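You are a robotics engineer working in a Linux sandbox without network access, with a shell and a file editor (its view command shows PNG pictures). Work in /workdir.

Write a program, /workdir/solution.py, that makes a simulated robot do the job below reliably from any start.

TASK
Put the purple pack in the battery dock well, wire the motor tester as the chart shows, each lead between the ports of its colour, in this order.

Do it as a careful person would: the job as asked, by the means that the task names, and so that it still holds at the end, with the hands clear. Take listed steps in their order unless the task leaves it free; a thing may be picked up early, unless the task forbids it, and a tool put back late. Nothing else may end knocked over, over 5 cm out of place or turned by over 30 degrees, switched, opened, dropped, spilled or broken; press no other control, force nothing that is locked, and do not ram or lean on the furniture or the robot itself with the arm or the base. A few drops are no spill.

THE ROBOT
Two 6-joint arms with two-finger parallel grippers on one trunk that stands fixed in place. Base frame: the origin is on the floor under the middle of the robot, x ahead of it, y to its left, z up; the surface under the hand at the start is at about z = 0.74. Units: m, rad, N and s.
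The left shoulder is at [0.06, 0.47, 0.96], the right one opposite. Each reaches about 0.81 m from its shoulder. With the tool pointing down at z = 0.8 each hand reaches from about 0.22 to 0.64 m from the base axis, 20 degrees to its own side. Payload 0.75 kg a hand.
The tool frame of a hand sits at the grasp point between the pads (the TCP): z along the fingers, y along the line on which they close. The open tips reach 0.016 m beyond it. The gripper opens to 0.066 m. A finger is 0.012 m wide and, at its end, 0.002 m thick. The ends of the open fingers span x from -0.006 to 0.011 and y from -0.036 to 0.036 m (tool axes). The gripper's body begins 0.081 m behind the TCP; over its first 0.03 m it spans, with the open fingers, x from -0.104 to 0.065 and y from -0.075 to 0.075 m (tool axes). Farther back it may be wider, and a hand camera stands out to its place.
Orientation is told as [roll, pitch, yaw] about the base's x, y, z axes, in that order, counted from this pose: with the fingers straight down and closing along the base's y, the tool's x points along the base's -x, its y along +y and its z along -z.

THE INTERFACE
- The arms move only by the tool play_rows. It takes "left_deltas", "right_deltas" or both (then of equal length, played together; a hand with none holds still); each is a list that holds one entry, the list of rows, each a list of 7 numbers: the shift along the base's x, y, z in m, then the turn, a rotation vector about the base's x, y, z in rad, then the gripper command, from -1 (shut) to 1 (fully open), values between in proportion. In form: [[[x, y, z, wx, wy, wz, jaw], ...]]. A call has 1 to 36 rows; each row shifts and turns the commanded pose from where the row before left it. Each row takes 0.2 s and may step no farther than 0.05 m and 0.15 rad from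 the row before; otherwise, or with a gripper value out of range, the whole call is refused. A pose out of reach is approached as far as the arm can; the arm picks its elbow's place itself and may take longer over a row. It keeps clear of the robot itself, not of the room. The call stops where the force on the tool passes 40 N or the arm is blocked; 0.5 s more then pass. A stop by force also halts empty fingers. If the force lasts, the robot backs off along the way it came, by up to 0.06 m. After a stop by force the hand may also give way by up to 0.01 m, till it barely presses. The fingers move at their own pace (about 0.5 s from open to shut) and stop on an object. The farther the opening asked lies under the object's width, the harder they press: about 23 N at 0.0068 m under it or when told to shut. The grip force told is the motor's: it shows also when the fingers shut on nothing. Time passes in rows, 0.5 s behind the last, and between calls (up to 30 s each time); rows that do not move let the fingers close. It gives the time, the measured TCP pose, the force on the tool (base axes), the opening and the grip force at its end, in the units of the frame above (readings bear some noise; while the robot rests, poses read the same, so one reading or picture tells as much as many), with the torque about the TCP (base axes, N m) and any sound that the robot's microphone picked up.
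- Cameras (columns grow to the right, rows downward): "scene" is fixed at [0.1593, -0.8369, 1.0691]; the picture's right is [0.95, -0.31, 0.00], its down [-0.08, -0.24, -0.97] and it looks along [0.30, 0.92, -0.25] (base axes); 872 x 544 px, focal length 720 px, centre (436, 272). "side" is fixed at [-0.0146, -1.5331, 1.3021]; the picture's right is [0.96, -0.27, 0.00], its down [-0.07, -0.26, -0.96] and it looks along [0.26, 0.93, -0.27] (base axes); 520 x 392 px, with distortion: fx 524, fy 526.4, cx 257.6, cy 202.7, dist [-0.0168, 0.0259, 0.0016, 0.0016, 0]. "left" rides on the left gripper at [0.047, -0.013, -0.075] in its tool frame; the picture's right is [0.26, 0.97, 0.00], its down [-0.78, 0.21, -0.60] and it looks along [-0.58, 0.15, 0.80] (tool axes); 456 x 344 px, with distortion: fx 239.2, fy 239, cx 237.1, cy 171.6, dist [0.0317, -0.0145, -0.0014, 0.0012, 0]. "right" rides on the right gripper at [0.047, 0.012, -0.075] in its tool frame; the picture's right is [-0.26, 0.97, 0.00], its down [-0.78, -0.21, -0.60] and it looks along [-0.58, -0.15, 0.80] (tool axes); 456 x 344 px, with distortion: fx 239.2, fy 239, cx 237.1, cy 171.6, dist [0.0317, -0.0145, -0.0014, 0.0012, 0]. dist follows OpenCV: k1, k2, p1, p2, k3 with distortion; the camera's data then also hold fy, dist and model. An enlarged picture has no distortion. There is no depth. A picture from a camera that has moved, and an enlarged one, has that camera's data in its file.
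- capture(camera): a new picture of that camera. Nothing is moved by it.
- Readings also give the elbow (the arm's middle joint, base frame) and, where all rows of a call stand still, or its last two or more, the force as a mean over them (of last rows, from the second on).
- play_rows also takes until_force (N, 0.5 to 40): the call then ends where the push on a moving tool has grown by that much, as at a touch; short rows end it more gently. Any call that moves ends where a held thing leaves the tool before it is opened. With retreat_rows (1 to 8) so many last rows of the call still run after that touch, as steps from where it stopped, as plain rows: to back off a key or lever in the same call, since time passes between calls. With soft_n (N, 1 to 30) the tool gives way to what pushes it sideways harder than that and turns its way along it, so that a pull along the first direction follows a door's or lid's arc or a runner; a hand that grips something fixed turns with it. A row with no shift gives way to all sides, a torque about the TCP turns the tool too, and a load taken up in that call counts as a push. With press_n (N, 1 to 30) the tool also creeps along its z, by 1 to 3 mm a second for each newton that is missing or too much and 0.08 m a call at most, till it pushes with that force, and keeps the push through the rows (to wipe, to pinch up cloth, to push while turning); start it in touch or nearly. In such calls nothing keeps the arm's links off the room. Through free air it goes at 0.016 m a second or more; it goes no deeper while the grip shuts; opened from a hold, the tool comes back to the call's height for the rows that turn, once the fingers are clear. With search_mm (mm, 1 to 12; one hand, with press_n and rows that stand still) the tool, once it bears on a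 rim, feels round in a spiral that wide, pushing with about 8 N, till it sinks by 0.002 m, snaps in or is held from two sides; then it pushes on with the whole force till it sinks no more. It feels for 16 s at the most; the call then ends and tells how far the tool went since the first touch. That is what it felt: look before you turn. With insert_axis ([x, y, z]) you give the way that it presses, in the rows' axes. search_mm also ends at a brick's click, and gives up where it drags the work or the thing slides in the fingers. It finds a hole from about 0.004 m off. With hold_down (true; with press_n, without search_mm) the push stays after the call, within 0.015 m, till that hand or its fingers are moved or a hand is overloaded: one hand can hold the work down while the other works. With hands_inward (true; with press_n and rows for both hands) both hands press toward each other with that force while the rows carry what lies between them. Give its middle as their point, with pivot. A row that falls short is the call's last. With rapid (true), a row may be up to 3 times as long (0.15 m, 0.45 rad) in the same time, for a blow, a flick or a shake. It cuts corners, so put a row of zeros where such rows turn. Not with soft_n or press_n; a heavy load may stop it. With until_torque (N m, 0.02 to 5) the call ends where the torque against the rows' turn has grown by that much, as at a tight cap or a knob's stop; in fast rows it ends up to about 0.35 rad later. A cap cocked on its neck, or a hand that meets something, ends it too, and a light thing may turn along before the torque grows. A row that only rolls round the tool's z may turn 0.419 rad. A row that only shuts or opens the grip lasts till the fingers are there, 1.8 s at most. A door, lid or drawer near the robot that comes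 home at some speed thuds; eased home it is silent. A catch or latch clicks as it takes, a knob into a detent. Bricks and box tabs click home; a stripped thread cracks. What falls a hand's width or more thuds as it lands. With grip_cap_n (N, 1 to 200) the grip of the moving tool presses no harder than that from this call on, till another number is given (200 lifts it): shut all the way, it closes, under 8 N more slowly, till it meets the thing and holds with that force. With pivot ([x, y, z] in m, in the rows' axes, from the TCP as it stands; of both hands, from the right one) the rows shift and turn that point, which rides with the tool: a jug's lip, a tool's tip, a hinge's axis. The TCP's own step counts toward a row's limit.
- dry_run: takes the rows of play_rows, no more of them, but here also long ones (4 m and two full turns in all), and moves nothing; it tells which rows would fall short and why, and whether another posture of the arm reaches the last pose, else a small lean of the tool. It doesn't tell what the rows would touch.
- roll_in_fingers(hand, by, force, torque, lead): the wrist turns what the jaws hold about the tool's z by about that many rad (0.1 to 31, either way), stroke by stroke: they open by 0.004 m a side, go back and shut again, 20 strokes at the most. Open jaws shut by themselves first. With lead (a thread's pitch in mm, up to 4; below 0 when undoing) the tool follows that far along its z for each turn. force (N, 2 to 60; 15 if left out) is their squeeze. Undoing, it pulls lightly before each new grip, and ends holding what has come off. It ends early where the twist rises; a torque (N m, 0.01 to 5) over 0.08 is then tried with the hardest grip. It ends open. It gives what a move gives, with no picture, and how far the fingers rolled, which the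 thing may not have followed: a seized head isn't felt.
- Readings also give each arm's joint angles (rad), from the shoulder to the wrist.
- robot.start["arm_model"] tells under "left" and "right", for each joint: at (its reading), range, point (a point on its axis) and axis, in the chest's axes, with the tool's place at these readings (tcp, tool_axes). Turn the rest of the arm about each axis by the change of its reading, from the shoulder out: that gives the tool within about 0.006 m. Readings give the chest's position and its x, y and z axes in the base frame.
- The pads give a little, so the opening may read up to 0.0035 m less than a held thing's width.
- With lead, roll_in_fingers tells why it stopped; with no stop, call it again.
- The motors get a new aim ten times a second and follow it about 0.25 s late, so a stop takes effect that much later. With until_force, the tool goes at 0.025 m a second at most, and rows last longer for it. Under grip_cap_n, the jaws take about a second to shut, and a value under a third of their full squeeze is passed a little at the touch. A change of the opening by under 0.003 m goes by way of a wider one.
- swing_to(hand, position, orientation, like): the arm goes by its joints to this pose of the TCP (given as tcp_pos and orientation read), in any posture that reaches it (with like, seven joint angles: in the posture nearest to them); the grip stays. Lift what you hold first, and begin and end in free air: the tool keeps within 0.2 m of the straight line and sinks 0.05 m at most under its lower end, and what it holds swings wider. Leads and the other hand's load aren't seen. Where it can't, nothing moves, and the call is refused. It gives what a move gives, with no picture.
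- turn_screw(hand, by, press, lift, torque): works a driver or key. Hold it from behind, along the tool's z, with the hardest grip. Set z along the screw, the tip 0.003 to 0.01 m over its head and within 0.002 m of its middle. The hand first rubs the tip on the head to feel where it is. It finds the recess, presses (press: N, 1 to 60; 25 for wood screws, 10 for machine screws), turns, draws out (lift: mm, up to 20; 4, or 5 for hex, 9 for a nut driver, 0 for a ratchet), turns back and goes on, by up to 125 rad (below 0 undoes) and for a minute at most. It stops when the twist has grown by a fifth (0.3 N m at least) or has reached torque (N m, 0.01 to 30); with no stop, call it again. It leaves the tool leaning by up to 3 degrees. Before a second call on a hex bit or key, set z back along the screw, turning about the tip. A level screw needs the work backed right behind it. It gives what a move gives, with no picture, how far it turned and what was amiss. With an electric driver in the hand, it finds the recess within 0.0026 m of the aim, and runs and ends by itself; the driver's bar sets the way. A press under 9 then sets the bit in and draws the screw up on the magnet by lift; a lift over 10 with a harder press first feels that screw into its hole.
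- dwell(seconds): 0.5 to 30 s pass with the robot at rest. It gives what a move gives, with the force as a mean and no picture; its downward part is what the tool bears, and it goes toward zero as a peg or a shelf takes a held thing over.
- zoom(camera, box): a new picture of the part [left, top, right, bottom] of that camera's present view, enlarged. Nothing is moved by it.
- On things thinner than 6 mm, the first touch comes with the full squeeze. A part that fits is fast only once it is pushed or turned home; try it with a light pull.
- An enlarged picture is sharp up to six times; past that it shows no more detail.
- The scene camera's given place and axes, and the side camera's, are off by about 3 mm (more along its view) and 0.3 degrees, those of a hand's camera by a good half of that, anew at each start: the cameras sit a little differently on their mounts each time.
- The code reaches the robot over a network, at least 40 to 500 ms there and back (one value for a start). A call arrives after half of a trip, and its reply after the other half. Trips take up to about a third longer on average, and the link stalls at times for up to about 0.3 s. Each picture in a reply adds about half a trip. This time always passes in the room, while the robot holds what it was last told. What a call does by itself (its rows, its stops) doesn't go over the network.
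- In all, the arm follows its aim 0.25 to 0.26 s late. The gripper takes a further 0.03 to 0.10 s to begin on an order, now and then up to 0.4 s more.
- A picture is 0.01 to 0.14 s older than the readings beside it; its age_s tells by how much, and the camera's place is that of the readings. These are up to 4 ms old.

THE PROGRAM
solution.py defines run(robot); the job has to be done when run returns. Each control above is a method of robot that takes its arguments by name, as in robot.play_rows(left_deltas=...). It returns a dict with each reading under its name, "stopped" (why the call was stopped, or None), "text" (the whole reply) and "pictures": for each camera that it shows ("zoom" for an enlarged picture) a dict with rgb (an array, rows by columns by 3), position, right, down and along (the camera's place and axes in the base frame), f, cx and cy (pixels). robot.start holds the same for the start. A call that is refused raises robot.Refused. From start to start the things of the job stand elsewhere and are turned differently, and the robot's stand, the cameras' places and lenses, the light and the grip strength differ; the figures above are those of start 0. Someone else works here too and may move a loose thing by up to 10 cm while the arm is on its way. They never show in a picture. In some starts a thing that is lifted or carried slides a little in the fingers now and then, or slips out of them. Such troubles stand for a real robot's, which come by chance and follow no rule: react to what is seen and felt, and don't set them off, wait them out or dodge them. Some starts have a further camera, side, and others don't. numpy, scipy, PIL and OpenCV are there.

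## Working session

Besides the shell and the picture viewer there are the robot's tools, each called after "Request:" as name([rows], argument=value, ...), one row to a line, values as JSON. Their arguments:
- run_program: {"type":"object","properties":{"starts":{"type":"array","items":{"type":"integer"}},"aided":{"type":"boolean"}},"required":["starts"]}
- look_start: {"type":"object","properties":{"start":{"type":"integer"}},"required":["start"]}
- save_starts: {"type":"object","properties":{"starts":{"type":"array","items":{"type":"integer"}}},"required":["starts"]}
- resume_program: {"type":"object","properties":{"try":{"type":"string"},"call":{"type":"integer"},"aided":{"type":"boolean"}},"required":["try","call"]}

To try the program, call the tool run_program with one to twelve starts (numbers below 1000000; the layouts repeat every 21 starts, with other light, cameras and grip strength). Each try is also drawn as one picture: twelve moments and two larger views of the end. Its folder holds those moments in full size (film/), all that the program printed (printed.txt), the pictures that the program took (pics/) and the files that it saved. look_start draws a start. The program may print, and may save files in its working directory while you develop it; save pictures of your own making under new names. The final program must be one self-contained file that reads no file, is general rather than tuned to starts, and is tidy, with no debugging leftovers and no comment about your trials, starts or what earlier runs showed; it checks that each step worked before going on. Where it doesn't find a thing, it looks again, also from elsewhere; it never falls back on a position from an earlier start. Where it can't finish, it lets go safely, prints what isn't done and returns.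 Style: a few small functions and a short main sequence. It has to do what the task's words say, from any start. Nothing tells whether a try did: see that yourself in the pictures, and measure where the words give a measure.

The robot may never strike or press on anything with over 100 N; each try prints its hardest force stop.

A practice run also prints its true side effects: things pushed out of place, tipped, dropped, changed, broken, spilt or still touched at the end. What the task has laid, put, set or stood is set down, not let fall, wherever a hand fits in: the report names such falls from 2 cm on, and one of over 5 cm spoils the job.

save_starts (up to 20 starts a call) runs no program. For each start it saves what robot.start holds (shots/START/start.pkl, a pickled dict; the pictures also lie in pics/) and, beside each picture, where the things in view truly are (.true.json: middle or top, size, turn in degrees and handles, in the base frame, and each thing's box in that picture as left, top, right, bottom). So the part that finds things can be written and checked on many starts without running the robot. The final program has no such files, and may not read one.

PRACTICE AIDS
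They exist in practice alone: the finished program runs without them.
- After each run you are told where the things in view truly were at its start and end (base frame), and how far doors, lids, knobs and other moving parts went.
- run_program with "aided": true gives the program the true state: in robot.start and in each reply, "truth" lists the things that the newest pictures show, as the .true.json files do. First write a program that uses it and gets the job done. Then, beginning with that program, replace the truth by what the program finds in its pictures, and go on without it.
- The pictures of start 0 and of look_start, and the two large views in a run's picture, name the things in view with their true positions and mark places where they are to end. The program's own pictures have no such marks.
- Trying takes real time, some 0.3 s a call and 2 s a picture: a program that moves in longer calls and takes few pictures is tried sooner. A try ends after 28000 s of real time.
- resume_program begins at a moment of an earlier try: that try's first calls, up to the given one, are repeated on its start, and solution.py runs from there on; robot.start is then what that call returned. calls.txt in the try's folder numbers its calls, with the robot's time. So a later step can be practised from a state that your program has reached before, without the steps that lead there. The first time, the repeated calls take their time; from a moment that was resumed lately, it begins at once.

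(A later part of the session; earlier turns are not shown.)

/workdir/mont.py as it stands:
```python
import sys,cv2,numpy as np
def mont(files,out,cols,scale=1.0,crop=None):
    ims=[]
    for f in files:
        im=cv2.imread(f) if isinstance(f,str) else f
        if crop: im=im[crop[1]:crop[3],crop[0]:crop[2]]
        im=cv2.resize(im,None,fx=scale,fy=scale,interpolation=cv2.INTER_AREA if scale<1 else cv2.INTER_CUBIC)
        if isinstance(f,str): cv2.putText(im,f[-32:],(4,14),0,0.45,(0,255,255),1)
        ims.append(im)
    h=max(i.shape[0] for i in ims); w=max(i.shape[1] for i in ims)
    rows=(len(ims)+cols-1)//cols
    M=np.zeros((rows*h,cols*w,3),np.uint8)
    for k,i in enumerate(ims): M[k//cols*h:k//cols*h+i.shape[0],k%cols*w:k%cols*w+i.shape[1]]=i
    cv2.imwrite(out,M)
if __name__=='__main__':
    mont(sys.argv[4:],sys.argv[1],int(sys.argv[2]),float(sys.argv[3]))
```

Request:
run_program(starts=[0], aided=true)

```text
start 0: the program ran to its end; ended at 10 s after 18 calls; force stops 0; side effects: none; picture: runs/002_start0/film.png
truly, at the start (base frame, m): purple pack middle [0.51, -0.28, 0.752], turned 152.0 degrees; battery dock well top [0.542, -0.152, 0.744], turned -90.0 degrees; blue lead middle [0.432, 0.115, 0.743]; blue plug middle [0.402, 0.228, 0.746], turned 13.0 degrees; blue plug middle [0.456, 0.001, 0.746], turned -166.0 degrees; yellow lead middle [0.445, -0.235, 0.743]; yellow plug middle [0.468, -0.121, 0.746], turned -13.0 degrees; yellow plug middle [0.415, -0.348, 0.746], turned 167.0 degrees; orange lead middle [0.442, 0.239, 0.743]; orange plug middle [0.436, 0.355, 0.746], turned 1.0 degrees; orange plug middle [0.446, 0.122, 0.746], turned -175.0 degrees; white lead middle [0.388, -0.059, 0.743]; white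 plug middle [0.381, 0.055, 0.744], turned 2.0 degrees; white plug middle [0.389, -0.173, 0.744], turned -178.0 degrees; red lead middle [0.298, 0.144, 0.743]; red plug middle [0.288, 0.258, 0.746], turned 3.0 degrees
truly, at the end (base frame, m): purple pack middle [0.51, -0.28, 0.752], turned 152.0 degrees; battery dock well top [0.542, -0.152, 0.744], turned -90.0 degrees; blue lead middle [0.432, 0.115, 0.743]; blue plug middle [0.402, 0.228, 0.746], turned 13.0 degrees; blue plug middle [0.456, 0.001, 0.746], turned -166.0 degrees; yellow lead middle [0.445, -0.235, 0.743]; yellow plug middle [0.468, -0.121, 0.746], turned -13.0 degrees; yellow plug middle [0.415, -0.348, 0.746], turned 167.0 degrees; orange lead middle [0.442, 0.239, 0.743]; orange plug middle [0.436, 0.355, 0.746], turned 1.0 degrees; orange plug middle [0.446, 0.122, 0.746], turned -175.0 degrees; white lead middle [0.388, -0.059, 0.743]; white plug middle [0.381, 0.055, 0.744], turned 2.0 degrees; white plug middle [0.389, -0.173, 0.744], turned -178.0 degrees; red lead middle [0.298, 0.144, 0.743]; red plug middle [0.288, 0.258, 0.746], turned 3.0 degrees
d; no clear posture reaches the last pose from here)', 'truth': [{'name': 'purple pack', 'centre': [0.51, -0.28, 0.752], 'size': [0.047, 0.096, 0.025], 'yaw': 152.0, 'tilt': 0, 'foot_top_z': [0.74, 0.765]}, {'name': 'battery dock well', 'top': [0.542, -0.152, 0.744], 'size': [0.05, 0.099], 'yaw': -90.0}, {'name': 'blue lead', 'centre': [0.432, 0.115, 0.743], 'corners': [[0.407, 0.207, 0.745], [0.451, 0.022, 0.745], [0.451, 0.022, 0.745], [0.407, 0.207, 0.745]], 'top_z': 0.746}, {'name': 'blue plug', 'centre': [0.402, 0.228, 0.746], 'size': [0.011, 0.011, 0.047], 'yaw': 13.0, 'tilt': 90, 'foot_top_z': [0.74, 0.751]}, {'name': 'blue plug',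 'centre': [0.456, 0.001, 0.746], 'size': [0.011, 0.011, 0.047], 'yaw': -166.0, 'tilt': 90, 'foot_top_z': [0.74, 0.751]}, {'name': 'yellow lead', 'centre': [0.445, -0.235, 0.743], 'corners': [[0.42, -0.327, 0.745], [0.42, -0.327, 0.745], [0.464, -0.142, 0.745], [0.464, -0.142, 0.745]], 'top_z': 0.746}, {'name': 'yellow plug', 'centre': [0.468, -0.121, 0.746], 'size': [0.011, 0.011, 0.047], 'yaw': -13.0, 'tilt': 90, 'foot_top_z': [0.74, 0.751]}, {'name': 'yellow plug', 'centre': [0.415, -0.348, 0.746], 'size': [0.011, 0.011, 0.047], 'yaw': 167.0, 'tilt': 90, 'foot_top_z': [0.74, 0.751]}, {'name': 'orange lead', 'centre': [0.442, 0.239, 0.743], 'corners': [[0.436, 0.334, 0.745], [0.444, 0.144, 0.745], [0.444, 0.144, 0.745], [0.436, 0.334, 0.745]], 'top_z': 0.746}, {'name': 'orange plug', 'centre': [0.436, 0.355, 0.746], 'size': [0.011, 0.011, 0.047], 'yaw': 1.0, 'tilt': 90, 'foot_top_z': [0.74, 0.751]}, {'name': 'orange plug', 'centre': [0.446, 0.122, 0.746], 'size': [0.011, 0.011, 0.047], 'yaw': -175.0, 'tilt': 90, 'foot_top_z': [0.74, 0.751]}, {'name': 'white lead', 'centre': [0.388, -0.059, 0.743], 'corners': [[0.382, 0.036, 0.744], [0.388, -0.154, 0.744], [0.388, -0.154, 0.744], [0.382, 0.036, 0.744]], 'top_z': 0.744}, {'name': 'white plug', 'centre': [0.381, 0.055, 0.744], 'size': [0.016, 0.009, 0.042], 'yaw': 2.0, 'tilt': 90, 'foot_top_z': [0.74, 0.749]}, {'name': 'white plug', 'centre': [0.389, -0.173, 0.744], 'size': [0.016, 0.009, 0.042], 'yaw': -178.0, 'tilt': 90, 'foot_top_z': [0.74, 0.749]}, {'name': 'red lead', 'centre': [0.298, 0.144, 0.743], 'corners': [[0.289, 0.238, 0.745], [0.3, 0.049, 0.745], [0.3, 0.049, 0.745], [0.289, 0.238, 0.745]], 'top_z': 0.746}, {'name': 'red plug', 'centre': [0.288, 0.258, 0.746], 'size': [0.011, 0.011, 0.042], 'yaw': 3.0, 'tilt':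 90, 'foot_top_z': [0.74, 0.751]}], 'pictures': {}}
```

```bash
cd /workdir; ls -R runs | head -80; cat runs/002_start0/calls.txt; cut -c1-900 runs/002_start0/printed.txt
```

```text
runs:
002_start0

runs/002_start0:
calls.txt
film
film.png
pics
printed.txt
solution.py

runs/002_start0/film:
00_0s.png
01_0s.png
02_0s.png
03_6s.png
04_6s.png
05_6s.png
06_6s.png
07_6s.png
08_6s.png
09_10s.png
10_10s.png
11_10s.png

runs/002_start0/pics:
000_left.json
000_left.png
000_right.json
000_right.png
000_scene.json
000_scene.png
000_side.json
000_side.png
002_right.json
002_right.png
003_zoom.json
003_zoom.png
004_zoom.json
004_zoom.png
005_zoom.json
005_zoom.png
006_zoom.json
006_zoom.png
007_zoom.json
007_zoom.png
008_zoom.json
008_zoom.png
009_zoom.json
009_zoom.png
010_zoom.json
010_zoom.png
014_left.json
014_left.png
015_zoom.json
015_zoom.png
016_zoom.json
016_zoom.png
018_left.json
018_left.png
1 2.2 s play_rows
2 2.3 s capture
3 2.5 s zoom
4 2.6 s zoom
5 2.8 s zoom
6 3.0 s zoom
7 3.2 s zoom
8 3.4 s zoom
9 3.7 s zoom
10 3.9 s zoom
11 6.2 s play_rows
12 8.1 s play_rows
13 8.2 s capture
14 8.3 s zoom
15 8.5 s zoom
16 9.9 s play_rows
17 10.0 s capture
18 10.2 s dry_run
/workdir/runs/002_start0 ['.link', 'solution.py', 'printed.txt', 'pics'] ['Refused', '_answer', '_n', 'start']
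[{'name': 'purple pack', 'centre': [0.51, -0.28, 0.752], 'size': [0.047, 0.096, 0.025], 'yaw': 152.0, 'tilt': 0, 'foot_top_z': [0.74, 0.765]}, {'name': 'battery dock well', 'top': [0.542, -0.152, 0.744], 'size': [0.05, 0.099], 'yaw': -90.0}, {'name': 'blue lead', 'centre': [0.432, 0.115, 0.743], 'corners': [[0.407, 0.207, 0.745], [0.451, 0.022, 0.745], [0.451, 0.022, 0.745], [0.407, 0.207, 0.745]], 'top_z': 0.746}, {'name': 'blue plug', 'centre': [0.402, 0.228, 0.746], 'size': [0.011, 0.011, 0.047], 'yaw': 13.0, 'tilt': 90, 'foot_top_z': [0.74, 0.751]}, {'name': 'blue plug', 'centre': [0.456, 0.001, 0.746], 'size': [0.011, 0.011, 0.047], 'yaw': -166.0, 'tilt': 90, 'foot_top_z': [0.74, 0.751]}, {'name': 'yellow lead', 'centre': [0.445, -0.235, 0.743], 'corners': [[0.42, -0.327, 0.745], [0.42, -0.327, 0.745], [0.464, -0.142, 0.745], [0.464, -0.142, 0.745]], 'top_z': 0.746}, {'name': 'yello
real 1.9387195110321045 [] ['stopped', 'text', 't', 'left_tcp_pos', 'left_orientation', 'left_contact_force', 'left_wrist_torque', 'left_finger_gap', 'left_grip_force', 'left_joint angles', 'left_elbow', 'right_tcp_pos', 'right_orientation', 'right_contact_force', 'right_wrist_torque', 'right_finger_gap', 'right_grip_force', 'right_joint angles', 'right_elbow', "right joints allow a turn about the tool's z of", 'chest position', 'chest axes', 'truth', 'pictures']
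t: 2.2
left_tcp_pos: [0.3759, 0.1819, 1.0037]
left_orientation: [0.016, 0.019, -0.002]
left_contact_force: [-2.2, 1.2, -0.7]
left_wrist_torque: [-0.05, -0.03, -0.01]
left_finger_gap: 0.0661
left_grip_force: 0.1
left_joint angles: [0.738, 0.258, 0.0, 1.417, 0.002, 1.492, 0.737]
left_elbow: [0.1588, 0.3783, 1.2353]
right_tcp_pos: [0.4335, -0.1235, 0.8788]
right_orientation: [-0.021, 0.021, 0.003]
right_contact_force: [-3.6, -3.1, -0.3]
right_wrist_torque: [0.01, 0.07, -0.05]
right_finger_gap: 0.0662
right_grip_force: 0.1
right_joint angles: [0.749, 0.646, 0.0, 1.213, -0.002, 1.314, 0.744]
right_elbow: [0.2274, -0.3171, 1.1612]
right joints allow a turn about the tool's z of: [2.269, -3.665]
chest position: [-0.0001, 0.0001, 0.96]
chest axes: [[1.0, 0.0, 0.0], [0.0, 1.0, 0.0], [0.0, 0.0, 1.0]]
1.1218304634094238 taken [{'name': 'purple pack', 'centre': [0.51, -0.28, 0.752], 'size': [0.047, 0.096, 0.025], 'yaw': 152.0, 'tilt': 0, 'foot_top_z': [0.74, 0.765]}, {'name': 'battery dock well', 'top': [0.542, -0.152, 0.744], 'size': [0.05, 0.099], 'yaw': -90.0}, {'name': 'blue lead', 'centre': [0.432, 0.115, 0.743], 'corners': [[0.407, 0.207, 0.745], [0.451, 0.022, 0.745], [0.451, 0.022, 0.745], [0.407, 0.207, 0.745]], 'top_z': 0.746}, {'name': 'blue plug', 'centre': [0.402, 0.228, 0.746], 'size': [0.011, 0.011, 0.047], 'yaw': 13.0, 'tilt': 90, 'foot_top_z': [0.74, 0.751]}, {'name': 'blue plug', 'centre': [0.456, 0.001, 0.746], 'size': [0.011, 0.011, 0.047], 'yaw': -166.0, 'tilt': 90, 'foot_top_z': [0.74, 0.751]}, {'name': 'yellow lead', 'centre': [0.445, -0.235, 0.743], 'corners': [[0.42, -0.327, 0.745], [0.42, -0.327, 0.745], [0.464, -0.142, 0.745], [0.464, -0.142, 0.745]], 'top_z'
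real 0.8721792697906494 ['zoom'] (347, 456, 3) {'position': array([ 0.3887, -0.109 ,  0.9539]), 'right': array([ 0.2508,  0.9677, -0.0248]), 'down': array([ 0.7891, -0.1896,  0.5843]), 'along': array([ 0.5607, -0.1662, -0.8111]), 'f': 393.1, 'cx': 223.6, 'cy': 288.9, 'age_s': 0.046}
1.64 times; it has an f, cx and cy of its own
real 0.7952854633331299 ['zoom'] (347, 456, 3) {'position': array([ 0.3887, -0.109 ,  0.9539]), 'right': array([ 0.2508,  0.9677, -0.0248]), 'down': array([ 0.789 , -0.1897,  0.5843]), 'along': array([ 0.5607, -0.1661, -0.8111]), 'f': 242.5, 'cx': 238.1, 'cy': 172.3, 'age_s': 0.049}
1.01 times; it has an f, cx and cy of its own
real 1.3324170112609863 ['zoom'] (544, 872, 3) {'position': array([ 0.1593, -0.8369,  1.0691]), 'right': array([ 0.9506, -0.3105,  0.    ]), 'down': array([-0.0774, -0.237 , -0.9684]), 'along': array([ 0.3007,  0.9205, -0.2494]), 'f': 2303.9, 'cx': 167.2, 'cy': 70.4, 'age_s': 0.074}
3.20 times; it has an f, cx and cy of its own
real 1.197134017944336 ['zoom'] (544, 872, 3) {'position': array([ 0.1593, -0.8369,  1.0691]), 'right': array([ 0.9506, -0.3105,  0.    ]), 'down': array([-0.0774, -0.237 , -0.9684]), 'along': array([ 0.3007,  0.9205, -0.2494]), 'f': 1305.6, 'cx': 81.4, 'cy': 257.5, 'age_s': 0.12}
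1.81 times; it has an f, cx and cy of its own
real 0.9632072448730469 ['zoom'] (544, 872, 3) {'position': array([ 0.1593, -0.8369,  1.0691]), 'right': array([ 0.9506, -0.3105,  0.    ]), 'down': array([-0.0774, -0.237 , -0.9684]), 'along': array([ 0.3007,  0.9205, -0.2494]), 'f': 9791.7, 'cx': 653.6, 'cy': -2556.8, 'age_s': 0.091}
13.60 times; it has an f, cx and cy of its own
real 1.0148515701293945 ['zoom'] (544, 872, 3) {'position': array([ 0.1593, -0.8369,  1.0691]), 'right': array([ 0.9506, -0.3105,  0.    ]), 'down': array([-0.0774, -0.237 , -0.9684]), 'along': array([ 0.3007,  0.9205, -0.2494]), 'f': 9791.7, 'cx': 245.6, 'cy': -1604.8, 'age_s': 0.081}
13.60 times; it has an f, cx and cy of its own
real 0.9960899353027344 ['zoom'] (544, 872, 3) {'position': array([ 0.1593, -0.8369,  1.0691]), 'right': array([ 0.9506, -0.3105,  0.    ]), 'down': array([-0.0774, -0.237 , -0.9684]), 'along': array([ 0.3007,  0.9205, -0.2494]), 'f': 6527.8, 'cx': -552.3, 'cy': -1704.5, 'age_s': 0.068}
9.07 times; it has an f, cx and cy of its own
real 0.9687092304229736 ['zoom'] (544, 872, 3) {'position': array([ 0.1593, -0.8369,  1.0691]), 'right': array([ 0.9506, -0.3105,  0.    ]), 'down': array([-0.0774, -0.237 , -0.9684]), 'along': array([ 0.3007,  0.9205, -0.2494]), 'f': 2303.9, 'cx': 647.2, 'cy': 870.4, 'age_s': 0.115}
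3.20 times; it has an f, cx and cy of its own
real 1.9314591884613037 [] ['stopped', 'text', 't', 'left_tcp_pos', 'left_orientation', 'left_contact_force', 'left_wrist_torque', 'left_finger_gap', 'left_grip_force', 'left_joint angles', 'left_elbow', 'right_tcp_pos', 'right_orientation', 'right_contact_force', 'right_wrist_torque', 'right_finger_gap', 'right_grip_force', 'right_joint angles', 'right_elbow', "right joints allow a turn about the tool's z of", 'chest position', 'chest axes', 'truth', 'pictures']
t: 6.2
left_tcp_pos: [0.3761, 0.1818, 1.0039]
left_orientation: [0.016, 0.019, -0.002]
left_contact_force: [-1.9, 1.0, -0.3]
left_wrist_torque: [-0.06, 0.01, -0.02]
left_finger_gap: 0.0661
left_grip_force: 0.0
left_joint angles: [0.738, 0.26, 0.0, 1.415, 0.002, 1.492, 0.737]
left_elbow: [0.1588, 0.3783, 1.2353]
right_tcp_pos: [0.306, -0.2955, 0.9524]
right_orientation: [-0.012, 0.014, 0.005]
right_contact_force: [1.8, 1.6, -0.8]
right_wrist_torque: [0.03, -0.04, -0.1]
right_finger_gap: 0.0662
right_grip_force: 0.1
right_joint angles: [0.618, -0.106, 0.0, 2.061, -0.002, 1.206, 0.613]
right_elbow: [0.0827, -0.4551, 1.2655]
right joints allow a turn about the tool's z of: [2.443, -3.665]
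chest position: [-0.0001, 0.0001, 0.96]
chest axes: [[1.0, 0.0, 0.0], [0.0, 1.0, 0.0], [0.0, 0.0, 1.0]]
real 1.8185312747955322 [] ['stopped', 'text', 't', 'left_tcp_pos', 'left_orientation', 'left_contact_force', 'left_wrist_torque', 'left_finger_gap', 'left_grip_force', 'left_joint angles', 'left_elbow', 'right_tcp_pos', 'right_orientation', 'right_contact_force', 'right_wrist_torque', 'right_finger_gap', 'right_grip_force', 'right_joint angles', 'right_elbow', "left joints allow a turn about the tool's z of", 'chest position', 'chest axes', 'truth', 'pictures']
t: 8.1
left_tcp_pos: [0.44, 0.0858, 0.877]
left_orientation: [0.021, 0.023, -0.002]
left_contact_force: [-5.4, 6.4, -1.3]
left_wrist_torque: [-0.02, -0.04, -0.04]
left_finger_gap: 0.0661
left_grip_force: 0.0
left_joint angles: [0.791, 0.773, 0.0, 0.988, 0.002, 1.414, 0.787]
left_elbow: [0.2366, 0.2912, 1.1341]
right_tcp_pos: [0.3055, -0.2964, 0.9521]
right_orientation: [-0.014, 0.016, 0.005]
right_contact_force: [3.0, 3.8, 0.7]
right_wrist_torque: [0.06, 0.0, -0.07]
right_finger_gap: 0.0662
right_grip_force: 0.1
right_joint angles: [0.616, -0.108, 0.0, 2.065, -0.002, 1.206, 0.613]
right_elbow: [0.0797, -0.4566, 1.2642]
left joints allow a turn about the tool's z of: [3.84, -2.269]
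chest position: [-0.0001, 0.0001, 0.96]
chest axes: [[1.0, 0.0, 0.0], [0.0, 1.0, 0.0], [0.0, 0.0, 1.0]]
real 0.8035898208618164 ['zoom'] (347, 456, 3) {'position': array([0.395 , 0.0706, 0.9531]), 'right': array([-0.2548,  0.9667,  0.0258]), 'down': array([0.7888, 0.1923, 0.5838]), 'along': array([ 0.5594,  0.169 , -0.8115]), 'f': 393.1, 'cx': 223.6, 'cy': 288.9, 'age_s': 0.051}
1.64 times; it has an f, cx and cy of its own
real 0.6754395961761475 ['zoom'] (347, 456, 3) {'position': array([0.395 , 0.0706, 0.9532]), 'right': array([-0.2547,  0.9667,  0.0257]), 'down': array([0.7888, 0.1923, 0.5838]), 'along': array([ 0.5594,  0.169 , -0.8115]), 'f': 1051.1, 'cx': 215.4, 'cy': 572.7, 'age_s': 0.021}
4.39 times; it has an f, cx and cy of its own
real 0.8212580680847168 [] ['stopped', 'text', 't', 'left_tcp_pos', 'left_orientation', 'left_contact_force', 'left_wrist_torque', 'left_finger_gap', 'left_grip_force', 'left_joint angles', 'left_elbow', 'right_tcp_pos', 'right_orientation', 'right_contact_force', 'right_wrist_torque', 'right_finger_gap', 'right_grip_force', 'right_joint angles', 'right_elbow', "left joints allow a turn about the tool's z of", 'chest position', 'chest axes', 'truth', 'pictures']
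t: 9.9
left_tcp_pos: [0.4401, 0.0785, 0.8794]
left_orientation: [0.021, 0.019, 0.0]
left_contact_force: [-5.5, 7.0, 0.3]
left_wrist_torque: [-0.03, -0.01, -0.08]
left_finger_gap: 0.0004
left_grip_force: 18.4
left_joint angles: [0.801, 0.794, 0.0, 0.941, 0.0, 1.436, 0.799]
left_elbow: [0.2393, 0.2902, 1.1275]
right_tcp_pos: [0.3054, -0.2966, 0.952]
right_orientation: [-0.014, 0.016, 0.005]
right_contact_force: [2.5, 1.5, 0.3]
right_wrist_torque: [0.04, -0.02, -0.07]
right_finger_gap: 0.0662
right_grip_force: 0.2
right_joint angles: [0.616, -0.108, 0.0, 2.065, -0.002, 1.206, 0.613]
right_elbow: [0.0797, -0.4566, 1.2642]
left joints allow a turn about the tool's z of: [3.84, -2.269]
chest position: [-0.0001, 0.0001, 0.96]
chest axes: [[1.0, 0.0, 0.0], [0.0, 1.0, 0.0], [0.0, 0.0, 1.0]]
{'stopped': None, 'text': 'left hand would fall short: row 1 (row 1: the arm is stretched; short by 0.244 m and 0.0 rad; no clear posture reaches the last pose from here)', 'left hand would fall short': 'row 1 (row 1: the arm is stretched; short by 0.244 m and 0.0 rad; no clear posture reaches the last pose from here)', 'truth': [{'name': 'purple pack', 'centre': [0.51, -0.28, 0.752], 'size': [0.047, 0.096, 0.025], 'yaw': 152.0, 'tilt': 0, 'foot_top_z': [0.74, 0.765]}, {'name': 'battery dock well', 'top': [0.542, -0.152, 0.744], 'size': [0.05, 0.099], 'yaw': -90.0}, {'name': 'blue lead', 'centre': [0.432, 0.115, 0.743], 'corners': [[0.407, 0.207, 0.745], [0.451, 0.022, 0.745], [0.451, 0.022, 0.745], [0.407, 0.207, 0.745]], 'top_z': 0.746}, {'name': 'blue plug', 'centre': [0.402, 0.228, 0.746], 'size': [0.011, 0.011, 0.047], 'yaw': 13.0, 'tilt': 90, 'foot_top_z': [0.74, 0.751]}, {'name': 
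```

```bash
cd /workdir; P=runs/002_start0/pics; python3 mont.py v/a.png 3 1.3 $P/002_right.png $P/003_zoom.png $P/014_left.png $P/015_zoom.png $P/016_zoom.png $P/018_left.png; python3 mont.py v/b.png 2 0.9 $P/00{5,6,7,8,9}_zoom.png $P/010_zoom.png
```

```text
(no output)
```

View /workdir/v/a.png

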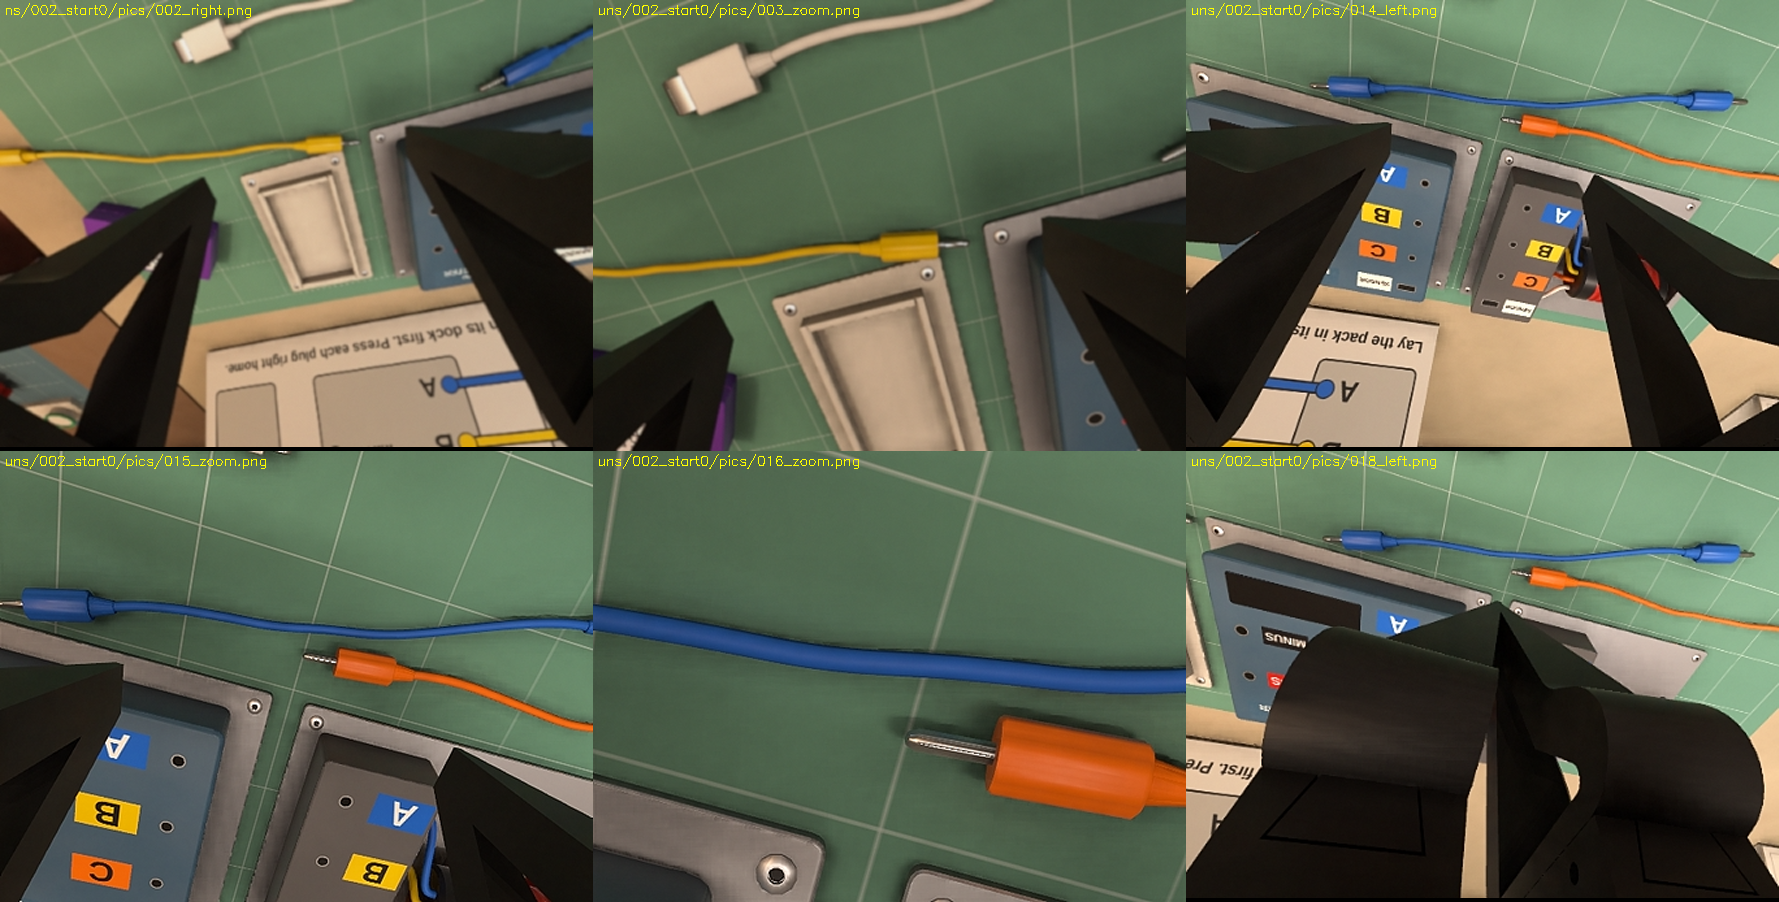

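View /workdir/v/b.png

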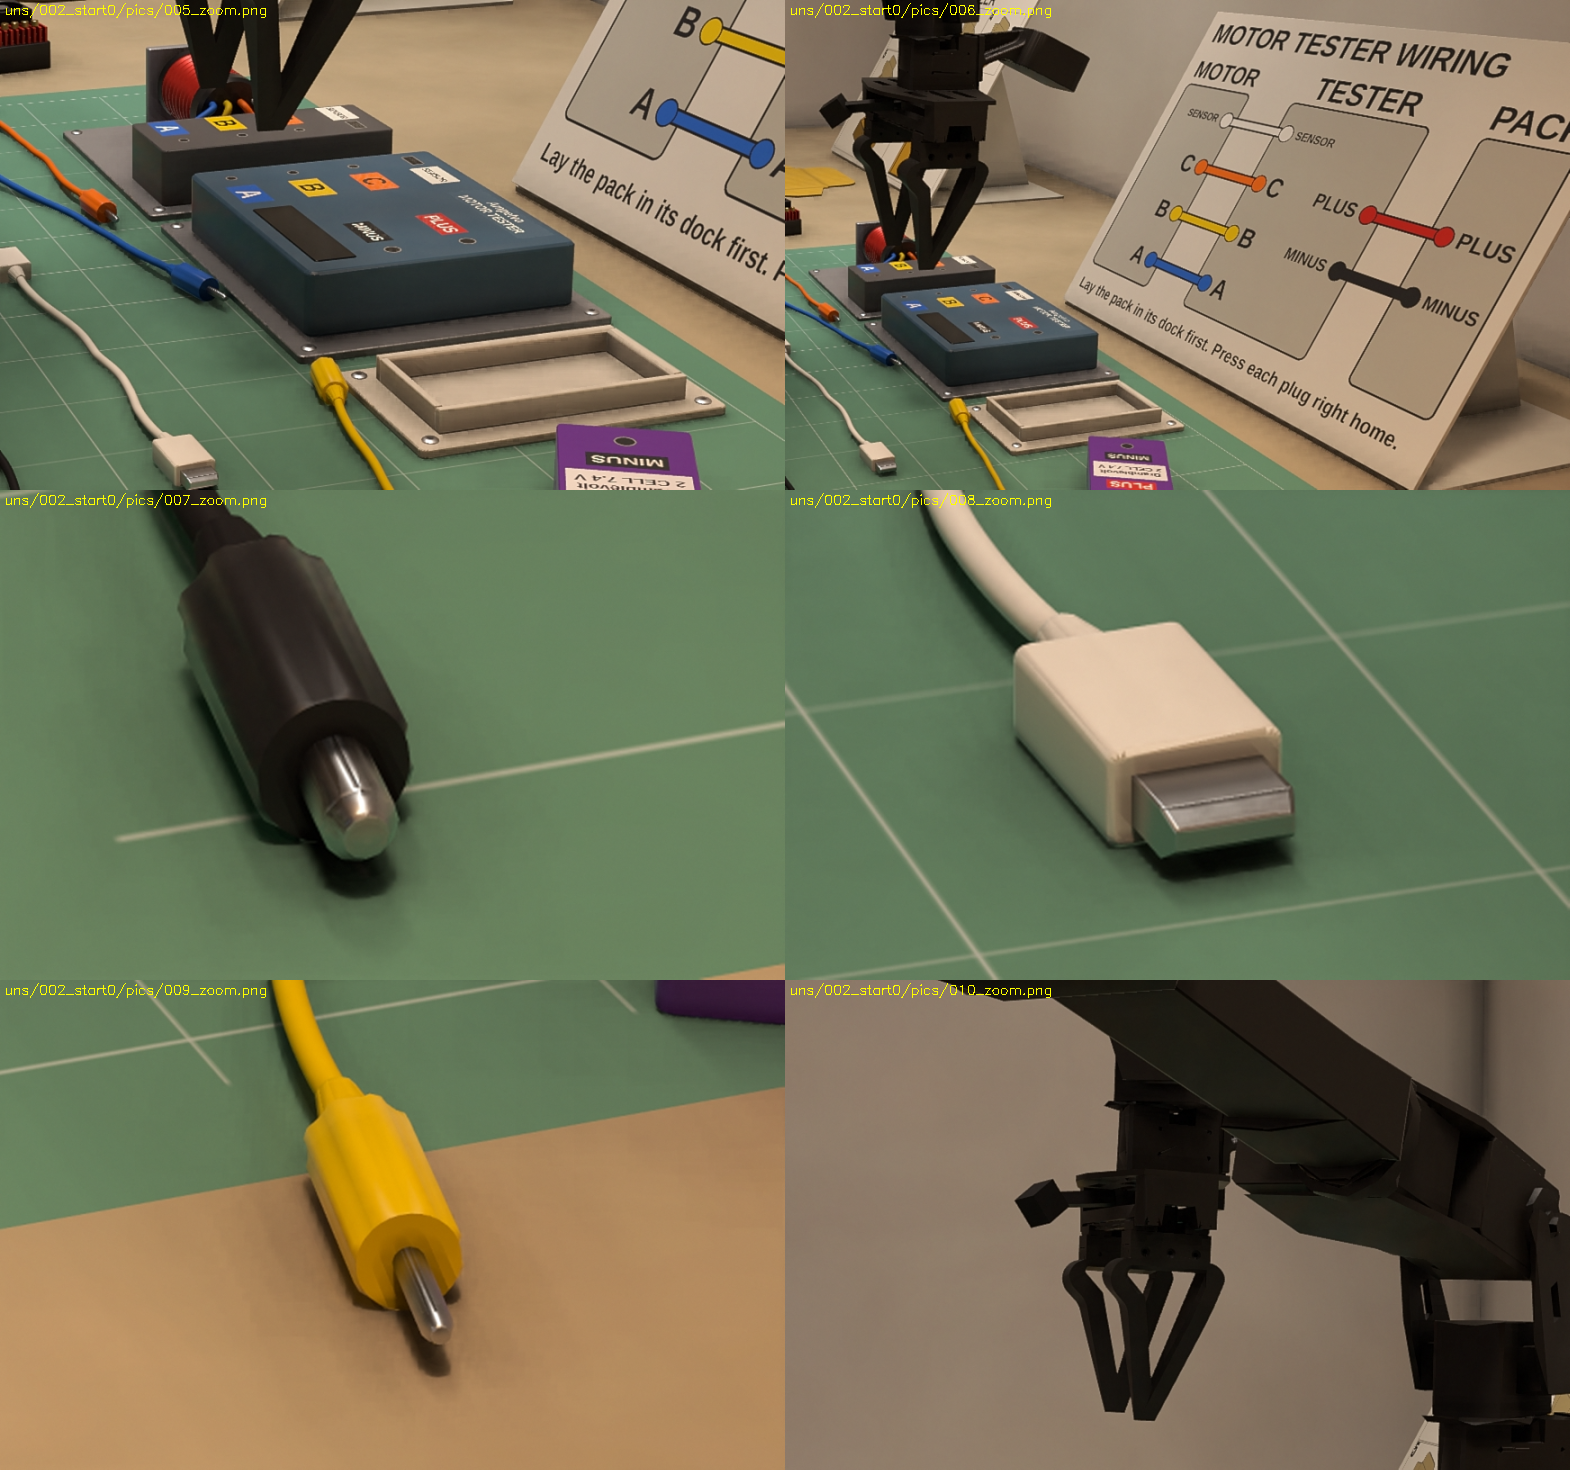

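```bash
cd /workdir; mkdir -p dev; cat > dev/base.py <<'E'
import time, os, pickle
import numpy as np, cv2
from scipy.spatial.transform import Rotation as Rot
R0=np.diag([-1.,1,-1])
def rv(v): return Rot.from_rotvec(v).as_matrix()
def vr(R): return Rot.from_matrix(R).as_rotvec()
def ori(o): return Rot.from_euler('xyz',o).as_matrix()@R0
def tool(yaw,lean,roll=0):
    # yaw: heading (deg) of the side opposite the camera; lean>0: fingers point forward, camera side down
    return Rot.from_euler('xyz',[roll,-lean,yaw],degrees=True).as_matrix()@R0
class Bot:
    def __init__(s,robot):
        s.robot=robot; s.log=[]; s.n=0; s.take(robot.start,'start',{})
        s.cmd={h:s.pose(h) for h in('left','right')}; s.jaw={'left':1,'right':1}
    def take(s,r,name,kw):
        if 'left_tcp_pos' in r: s.r=r
        if 'truth' in r: s.truth=r['truth']
        e={k:v for k,v in r.items() if k not in('pictures','text')}
        e['pictures']={c:{k:v for k,v in p.items() if k!='rgb'} for c,p in r.get('pictures',{}).items()}
        e['call']=name; e['kw']=kw; e['n']=s.n; e['cmd']=dict(getattr(s,'cmd',{})); e['text']=r['text']
        s.log.append(e); pickle.dump(s.log,open('log.pkl','wb')); return r
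    def call(s,name,**kw):
        s.n+=1; return s.take(getattr(s.robot,name)(**kw),name,kw)
    def pose(s,h): return np.array(s.r[h+'_tcp_pos']),ori(s.r[h+'_orientation'])
    def move(s,h,p=None,R=None,jaw=None,step=0.03,turn=0.14,rest=0,**kw):
        p0,Ra=s.cmd[h]; p=p0 if p is None else np.array(p,float); R=Ra if R is None else R
        if jaw is not None: s.jaw[h]=jaw
        w=vr(R@Ra.T); n=int(max(np.linalg.norm(p-p0)/step,np.linalg.norm(w)/turn))+1
        rows=[[*map(float,(p-p0)/n),*map(float,w/n),s.jaw[h]]]*n+[[0,0,0,0,0,0,s.jaw[h]]]*rest
        s.cmd[h]=(p,R)
        for i in range(0,len(rows),36):
            r=s.call('play_rows',**{h+'_deltas':[rows[i:i+36]]},**kw)
            if r['stopped']:
                print('STOP',s.n,r['stopped']); s.cmd[h]=s.pose(h); break
        ex={k:v for k,v in r.items() if not k.startswith(('left_','right_','chest','left joints','right joints')) and k not in('text','pictures','truth','t','stopped')}
        if ex: print(s.n,ex)
        return r
    def zoom(s,c,box=(0,0,456,344)): return s.call('zoom',camera=c,box=[float(b) for b in box])['pictures']['zoom']
    def cap(s,c): return s.call('capture',camera=c)['pictures'][c]
    def scene(s,P,half,c='scene'):
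        k=s.robot.start['pictures'].get(c) or s.cams[c]; d=np.array(P)-k['position']; z=d@k['along']
        u,v=k['cx']+k['f']*(d@k['right'])/z,k['cy']+k['f']*(d@k['down'])/z; h=k['f']*half/z
        H,W=k['rgb'].shape[:2]
        return s.zoom(c,[max(0,u-h),max(0,v-h*.62),min(W,u+h),min(H,v+h*.62)])
E
cat > dev/e1.py <<'E'
def run(robot):
    b=Bot(robot)
    d=np.array([t for t in b.truth if 'dock' in t['name']][0]['top']); d[2]=0.74
    b.move('left',[0.25,0.35,1.0]); b.move('right',[0.25,-0.35,1.0])
    b.scene(d+[-0.05,0.12,0],0.33)
    for y in (0,0.12,0.25): b.scene(d+[0,y,0.01],0.1)
    rng=np.random.default_rng(int(d[1]*1000)%97)
    for h,sg in(('left',1),('right',-1)):
        for i in range(22):
            while True:
                yaw=-sg*rng.uniform(-10,100); lean=rng.uniform(-30,55)
                R=tool(yaw,lean,rng.uniform(-5,5))
                p=np.array([rng.uniform(0.36,d[0]+0.02),sg*rng.uniform(-0.1,0.25),rng.uniform(0.83,0.9)])
                w=p-0.2*R[:,2]-[0.06,sg*0.47,0.96]
                low=min((p+R@[x,y,-0.081])[2] for x in(-0.104,0.065) for y in(-.075,.075))
                far=max((p+R@[x,y,z])[0] for x in(-0.104,0.065) for y in(-.075,.075) for z in(-0.081,-0.15))
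                if 0.3<np.linalg.norm(w)<0.575 and low>0.81 and far<d[0]+0.09: break
            b.move(h,p,R); b.zoom(h)
        b.move(h,[0.25,sg*0.35,1.0],tool(0,0))
E
cat dev/base.py dev/e1.py > solution.py
```

```text
(no output)
```

Request:
run_program(starts=[12,8], aided=true)

```text
start 12: the program ran to its end; ended at 114 s after 96 calls; force stops 0; side effects: none; picture: runs/003_start12/film.png
truly, at the start (base frame, m): purple pack middle [0.6, -0.208, 0.752], turned 125.0 degrees; battery dock well top [0.542, -0.102, 0.744], turned -90.0 degrees; blue lead middle [0.451, 0.159, 0.743]; blue plug middle [0.447, 0.276, 0.746], turned 3.0 degrees; blue plug middle [0.45, 0.042, 0.746], turned -179.0 degrees; yellow lead middle [0.465, -0.192, 0.743]; yellow plug middle [0.469, -0.075, 0.746], turned -4.0 degrees; yellow plug middle [0.454, -0.308, 0.746], turned 176.0 degrees; orange lead middle [0.401, 0.276, 0.743]; orange plug middle [0.392, 0.393, 0.746], turned 3.0 degrees; orange plug middle [0.402, 0.16, 0.746], turned -178.0 degrees; white lead middle [0.329, -0.055, 0.743]; white plug middle [0.315, 0.059, 0.744], turned 4.0 degrees; white plug middle [0.337, -0.168, 0.744], turned -175.0 degrees; red lead middle [0.429, 0.337, 0.743]; red plug middle [0.426, 0.451, 0.746], turned -6.0 degrees
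truly, at the end (base frame, m): purple pack middle [0.6, -0.208, 0.752], turned 125.0 degrees; battery dock well top [0.542, -0.102, 0.744], turned -90.0 degrees; blue lead middle [0.451, 0.159, 0.743]; blue plug middle [0.447, 0.276, 0.746], turned 3.0 degrees; blue plug middle [0.45, 0.042, 0.746], turned -179.0 degrees; yellow lead middle [0.465, -0.192, 0.743]; yellow plug middle [0.469, -0.075, 0.746], turned -4.0 degrees; yellow plug middle [0.454, -0.308, 0.746], turned 176.0 degrees; orange lead middle [0.401, 0.276, 0.743]; orange plug middle [0.392, 0.393, 0.746], turned 3.0 degrees; orange plug middle [0.402, 0.16, 0.746], turned -178.0 degrees; white lead middle [0.329, -0.055, 0.743]; white plug middle [0.315, 0.059, 0.744], turned 4.0 degrees; white plug middle [0.337, -0.168, 0.744], turned -175.0 degrees; red lead middle [0.429, 0.337, 0.743]; red plug middle [0.426, 0.451, 0.746], turned -6.0 degrees

start 8: the program ran to its end; ended at 120 s after 96 calls; force stops 0; side effects: none; picture: runs/003_start8/film.png
truly, at the start (base frame, m): purple pack middle [0.506, -0.129, 0.752], turned 15.0 degrees; battery dock well top [0.542, -0.002, 0.744], turned -90.0 degrees; blue lead middle [0.417, 0.322, 0.743]; blue plug middle [0.415, 0.438, 0.746], turned 0.0 degrees; blue plug middle [0.413, 0.205, 0.746], turned 180.0 degrees; yellow lead middle [0.426, -0.006, 0.744]; yellow plug middle [0.429, 0.11, 0.746], turned -3.0 degrees; yellow plug middle [0.417, -0.123, 0.746], turned 178.0 degrees; orange lead middle [0.343, 0.32, 0.745]; orange plug middle [0.338, 0.436, 0.746], turned 0.0 degrees; orange plug middle [0.34, 0.203, 0.746], turned 179.0 degrees; white lead middle [0.374, 0.025, 0.743]; white plug middle [0.367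, 0.139, 0.744], turned 2.0 degrees; white plug middle [0.374, -0.089, 0.744], turned -178.0 degrees; red lead middle [0.368, 0.417, 0.743]; red plug middle [0.401, 0.525, 0.746], turned -10.0 degrees
truly, at the end (base frame, m): purple pack middle [0.506, -0.129, 0.752], turned 15.0 degrees; battery dock well top [0.542, -0.002, 0.744], turned -90.0 degrees; blue lead middle [0.417, 0.322, 0.743]; blue plug middle [0.415, 0.438, 0.746], turned 0.0 degrees; blue plug middle [0.413, 0.205, 0.746], turned 180.0 degrees; yellow lead middle [0.426, -0.006, 0.744]; yellow plug middle [0.429, 0.11, 0.746], turned -3.0 degrees; yellow plug middle [0.417, -0.123, 0.746], turned 178.0 degrees; orange lead middle [0.343, 0.32, 0.745]; orange plug middle [0.338, 0.436, 0.746], turned 0.0 degrees; orange plug middle [0.34, 0.203, 0.746], turned 179.0 degrees; white lead middle [0.374, 0.025, 0.743]; white plug middle [0.367, 0.139, 0.744], turned 2.0 degrees; white plug middle [0.374, -0.089, 0.744], turned -178.0 degrees; red lead middle [0.368, 0.417, 0.743]; red plug middle [0.401, 0.525, 0.746], turned -10.0 degrees
9 {'left hand out of reach, approached as far as the arm can': "row 1 (row 1: the arm can't take that pose from this posture; short by 0.007 m and 0.105 rad)"}
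23 {'left hand out of reach, approached as far as the arm can': 'row 8 (row 8: joint 5 at its end (1 is at the shoulder); short by 0.011 m and 0.07 rad)'}
33 {'left hand out of reach, approached as far as the arm can': 'row 4 (row 4: joint 6 at its end (1 is at the shoulder); short by 0.008 m and 0.052 rad)'}
47 {'left hand out of reach, approached as far as the arm can': 'row 10 (row 10: joint 2 at its end (1 is at the shoulder); short by 0.003 m and 0.017 rad)'}
49 {'left hand out of reach, approached as far as the arm can': 'row 4 (row 4: joint 2 at its end (1 is at the shoulder); short by 0.021 m and 0.122 rad)'}
94 {'right hand out of reach, approached as far as the arm can': 'row 6 (row 6: joint 6 at its end (1 is at the shoulder); short by 0.028 m and 0.017 rad)'}
96 {'right hand out of reach, approached as far as the arm can': "row 1 (row 1: the arm can't take that pose from this posture; short by 0.006 m and 0.017 rad)"}
```

```bash
cd /workdir; ls runs; for r in runs/00[34]*; do cat $r/printed.txt; ls $r/pics | wc -l; done
```

```text
002_start0
003_start12
003_start8
104
9 {'left hand out of reach, approached as far as the arm can': "row 1 (row 1: the arm can't take that pose from this posture; short by 0.007 m and 0.105 rad)"}
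23 {'left hand out of reach, approached as far as the arm can': 'row 8 (row 8: joint 5 at its end (1 is at the shoulder); short by 0.011 m and 0.07 rad)'}
33 {'left hand out of reach, approached as far as the arm can': 'row 4 (row 4: joint 6 at its end (1 is at the shoulder); short by 0.008 m and 0.052 rad)'}
47 {'left hand out of reach, approached as far as the arm can': 'row 10 (row 10: joint 2 at its end (1 is at the shoulder); short by 0.003 m and 0.017 rad)'}
49 {'left hand out of reach, approached as far as the arm can': 'row 4 (row 4: joint 2 at its end (1 is at the shoulder); short by 0.021 m and 0.122 rad)'}
94 {'right hand out of reach, approached as far as the arm can': 'row 6 (row 6: joint 6 at its end (1 is at the shoulder); short by 0.028 m and 0.017 rad)'}
96 {'right hand out of reach, approached as far as the arm can': "row 1 (row 1: the arm can't take that pose from this posture; short by 0.006 m and 0.017 rad)"}
104
```

```bash
cd /workdir; ls runs/003_start12 runs/003_start12/pics | head -30; P=runs/003_start12/pics; python3 mont.py v/a.png 2 1.0 $P/00{3,4,5,6}_zoom.png; python3 mont.py v/b.png 5 0.8 $(ls $P/*_zoom.png | sed -n 5,24p)
```

```text
runs/003_start12:
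calls.txt
film
film.png
log.pkl
pics
printed.txt
solution.py

runs/003_start12/pics:
000_left.json
000_left.png
000_right.json
000_right.png
000_scene.json
000_scene.png
000_side.json
000_side.png
003_zoom.json
003_zoom.png
004_zoom.json
004_zoom.png
005_zoom.json
005_zoom.png
006_zoom.json
006_zoom.png
009_zoom.json
009_zoom.png
012_zoom.json
012_zoom.png
```

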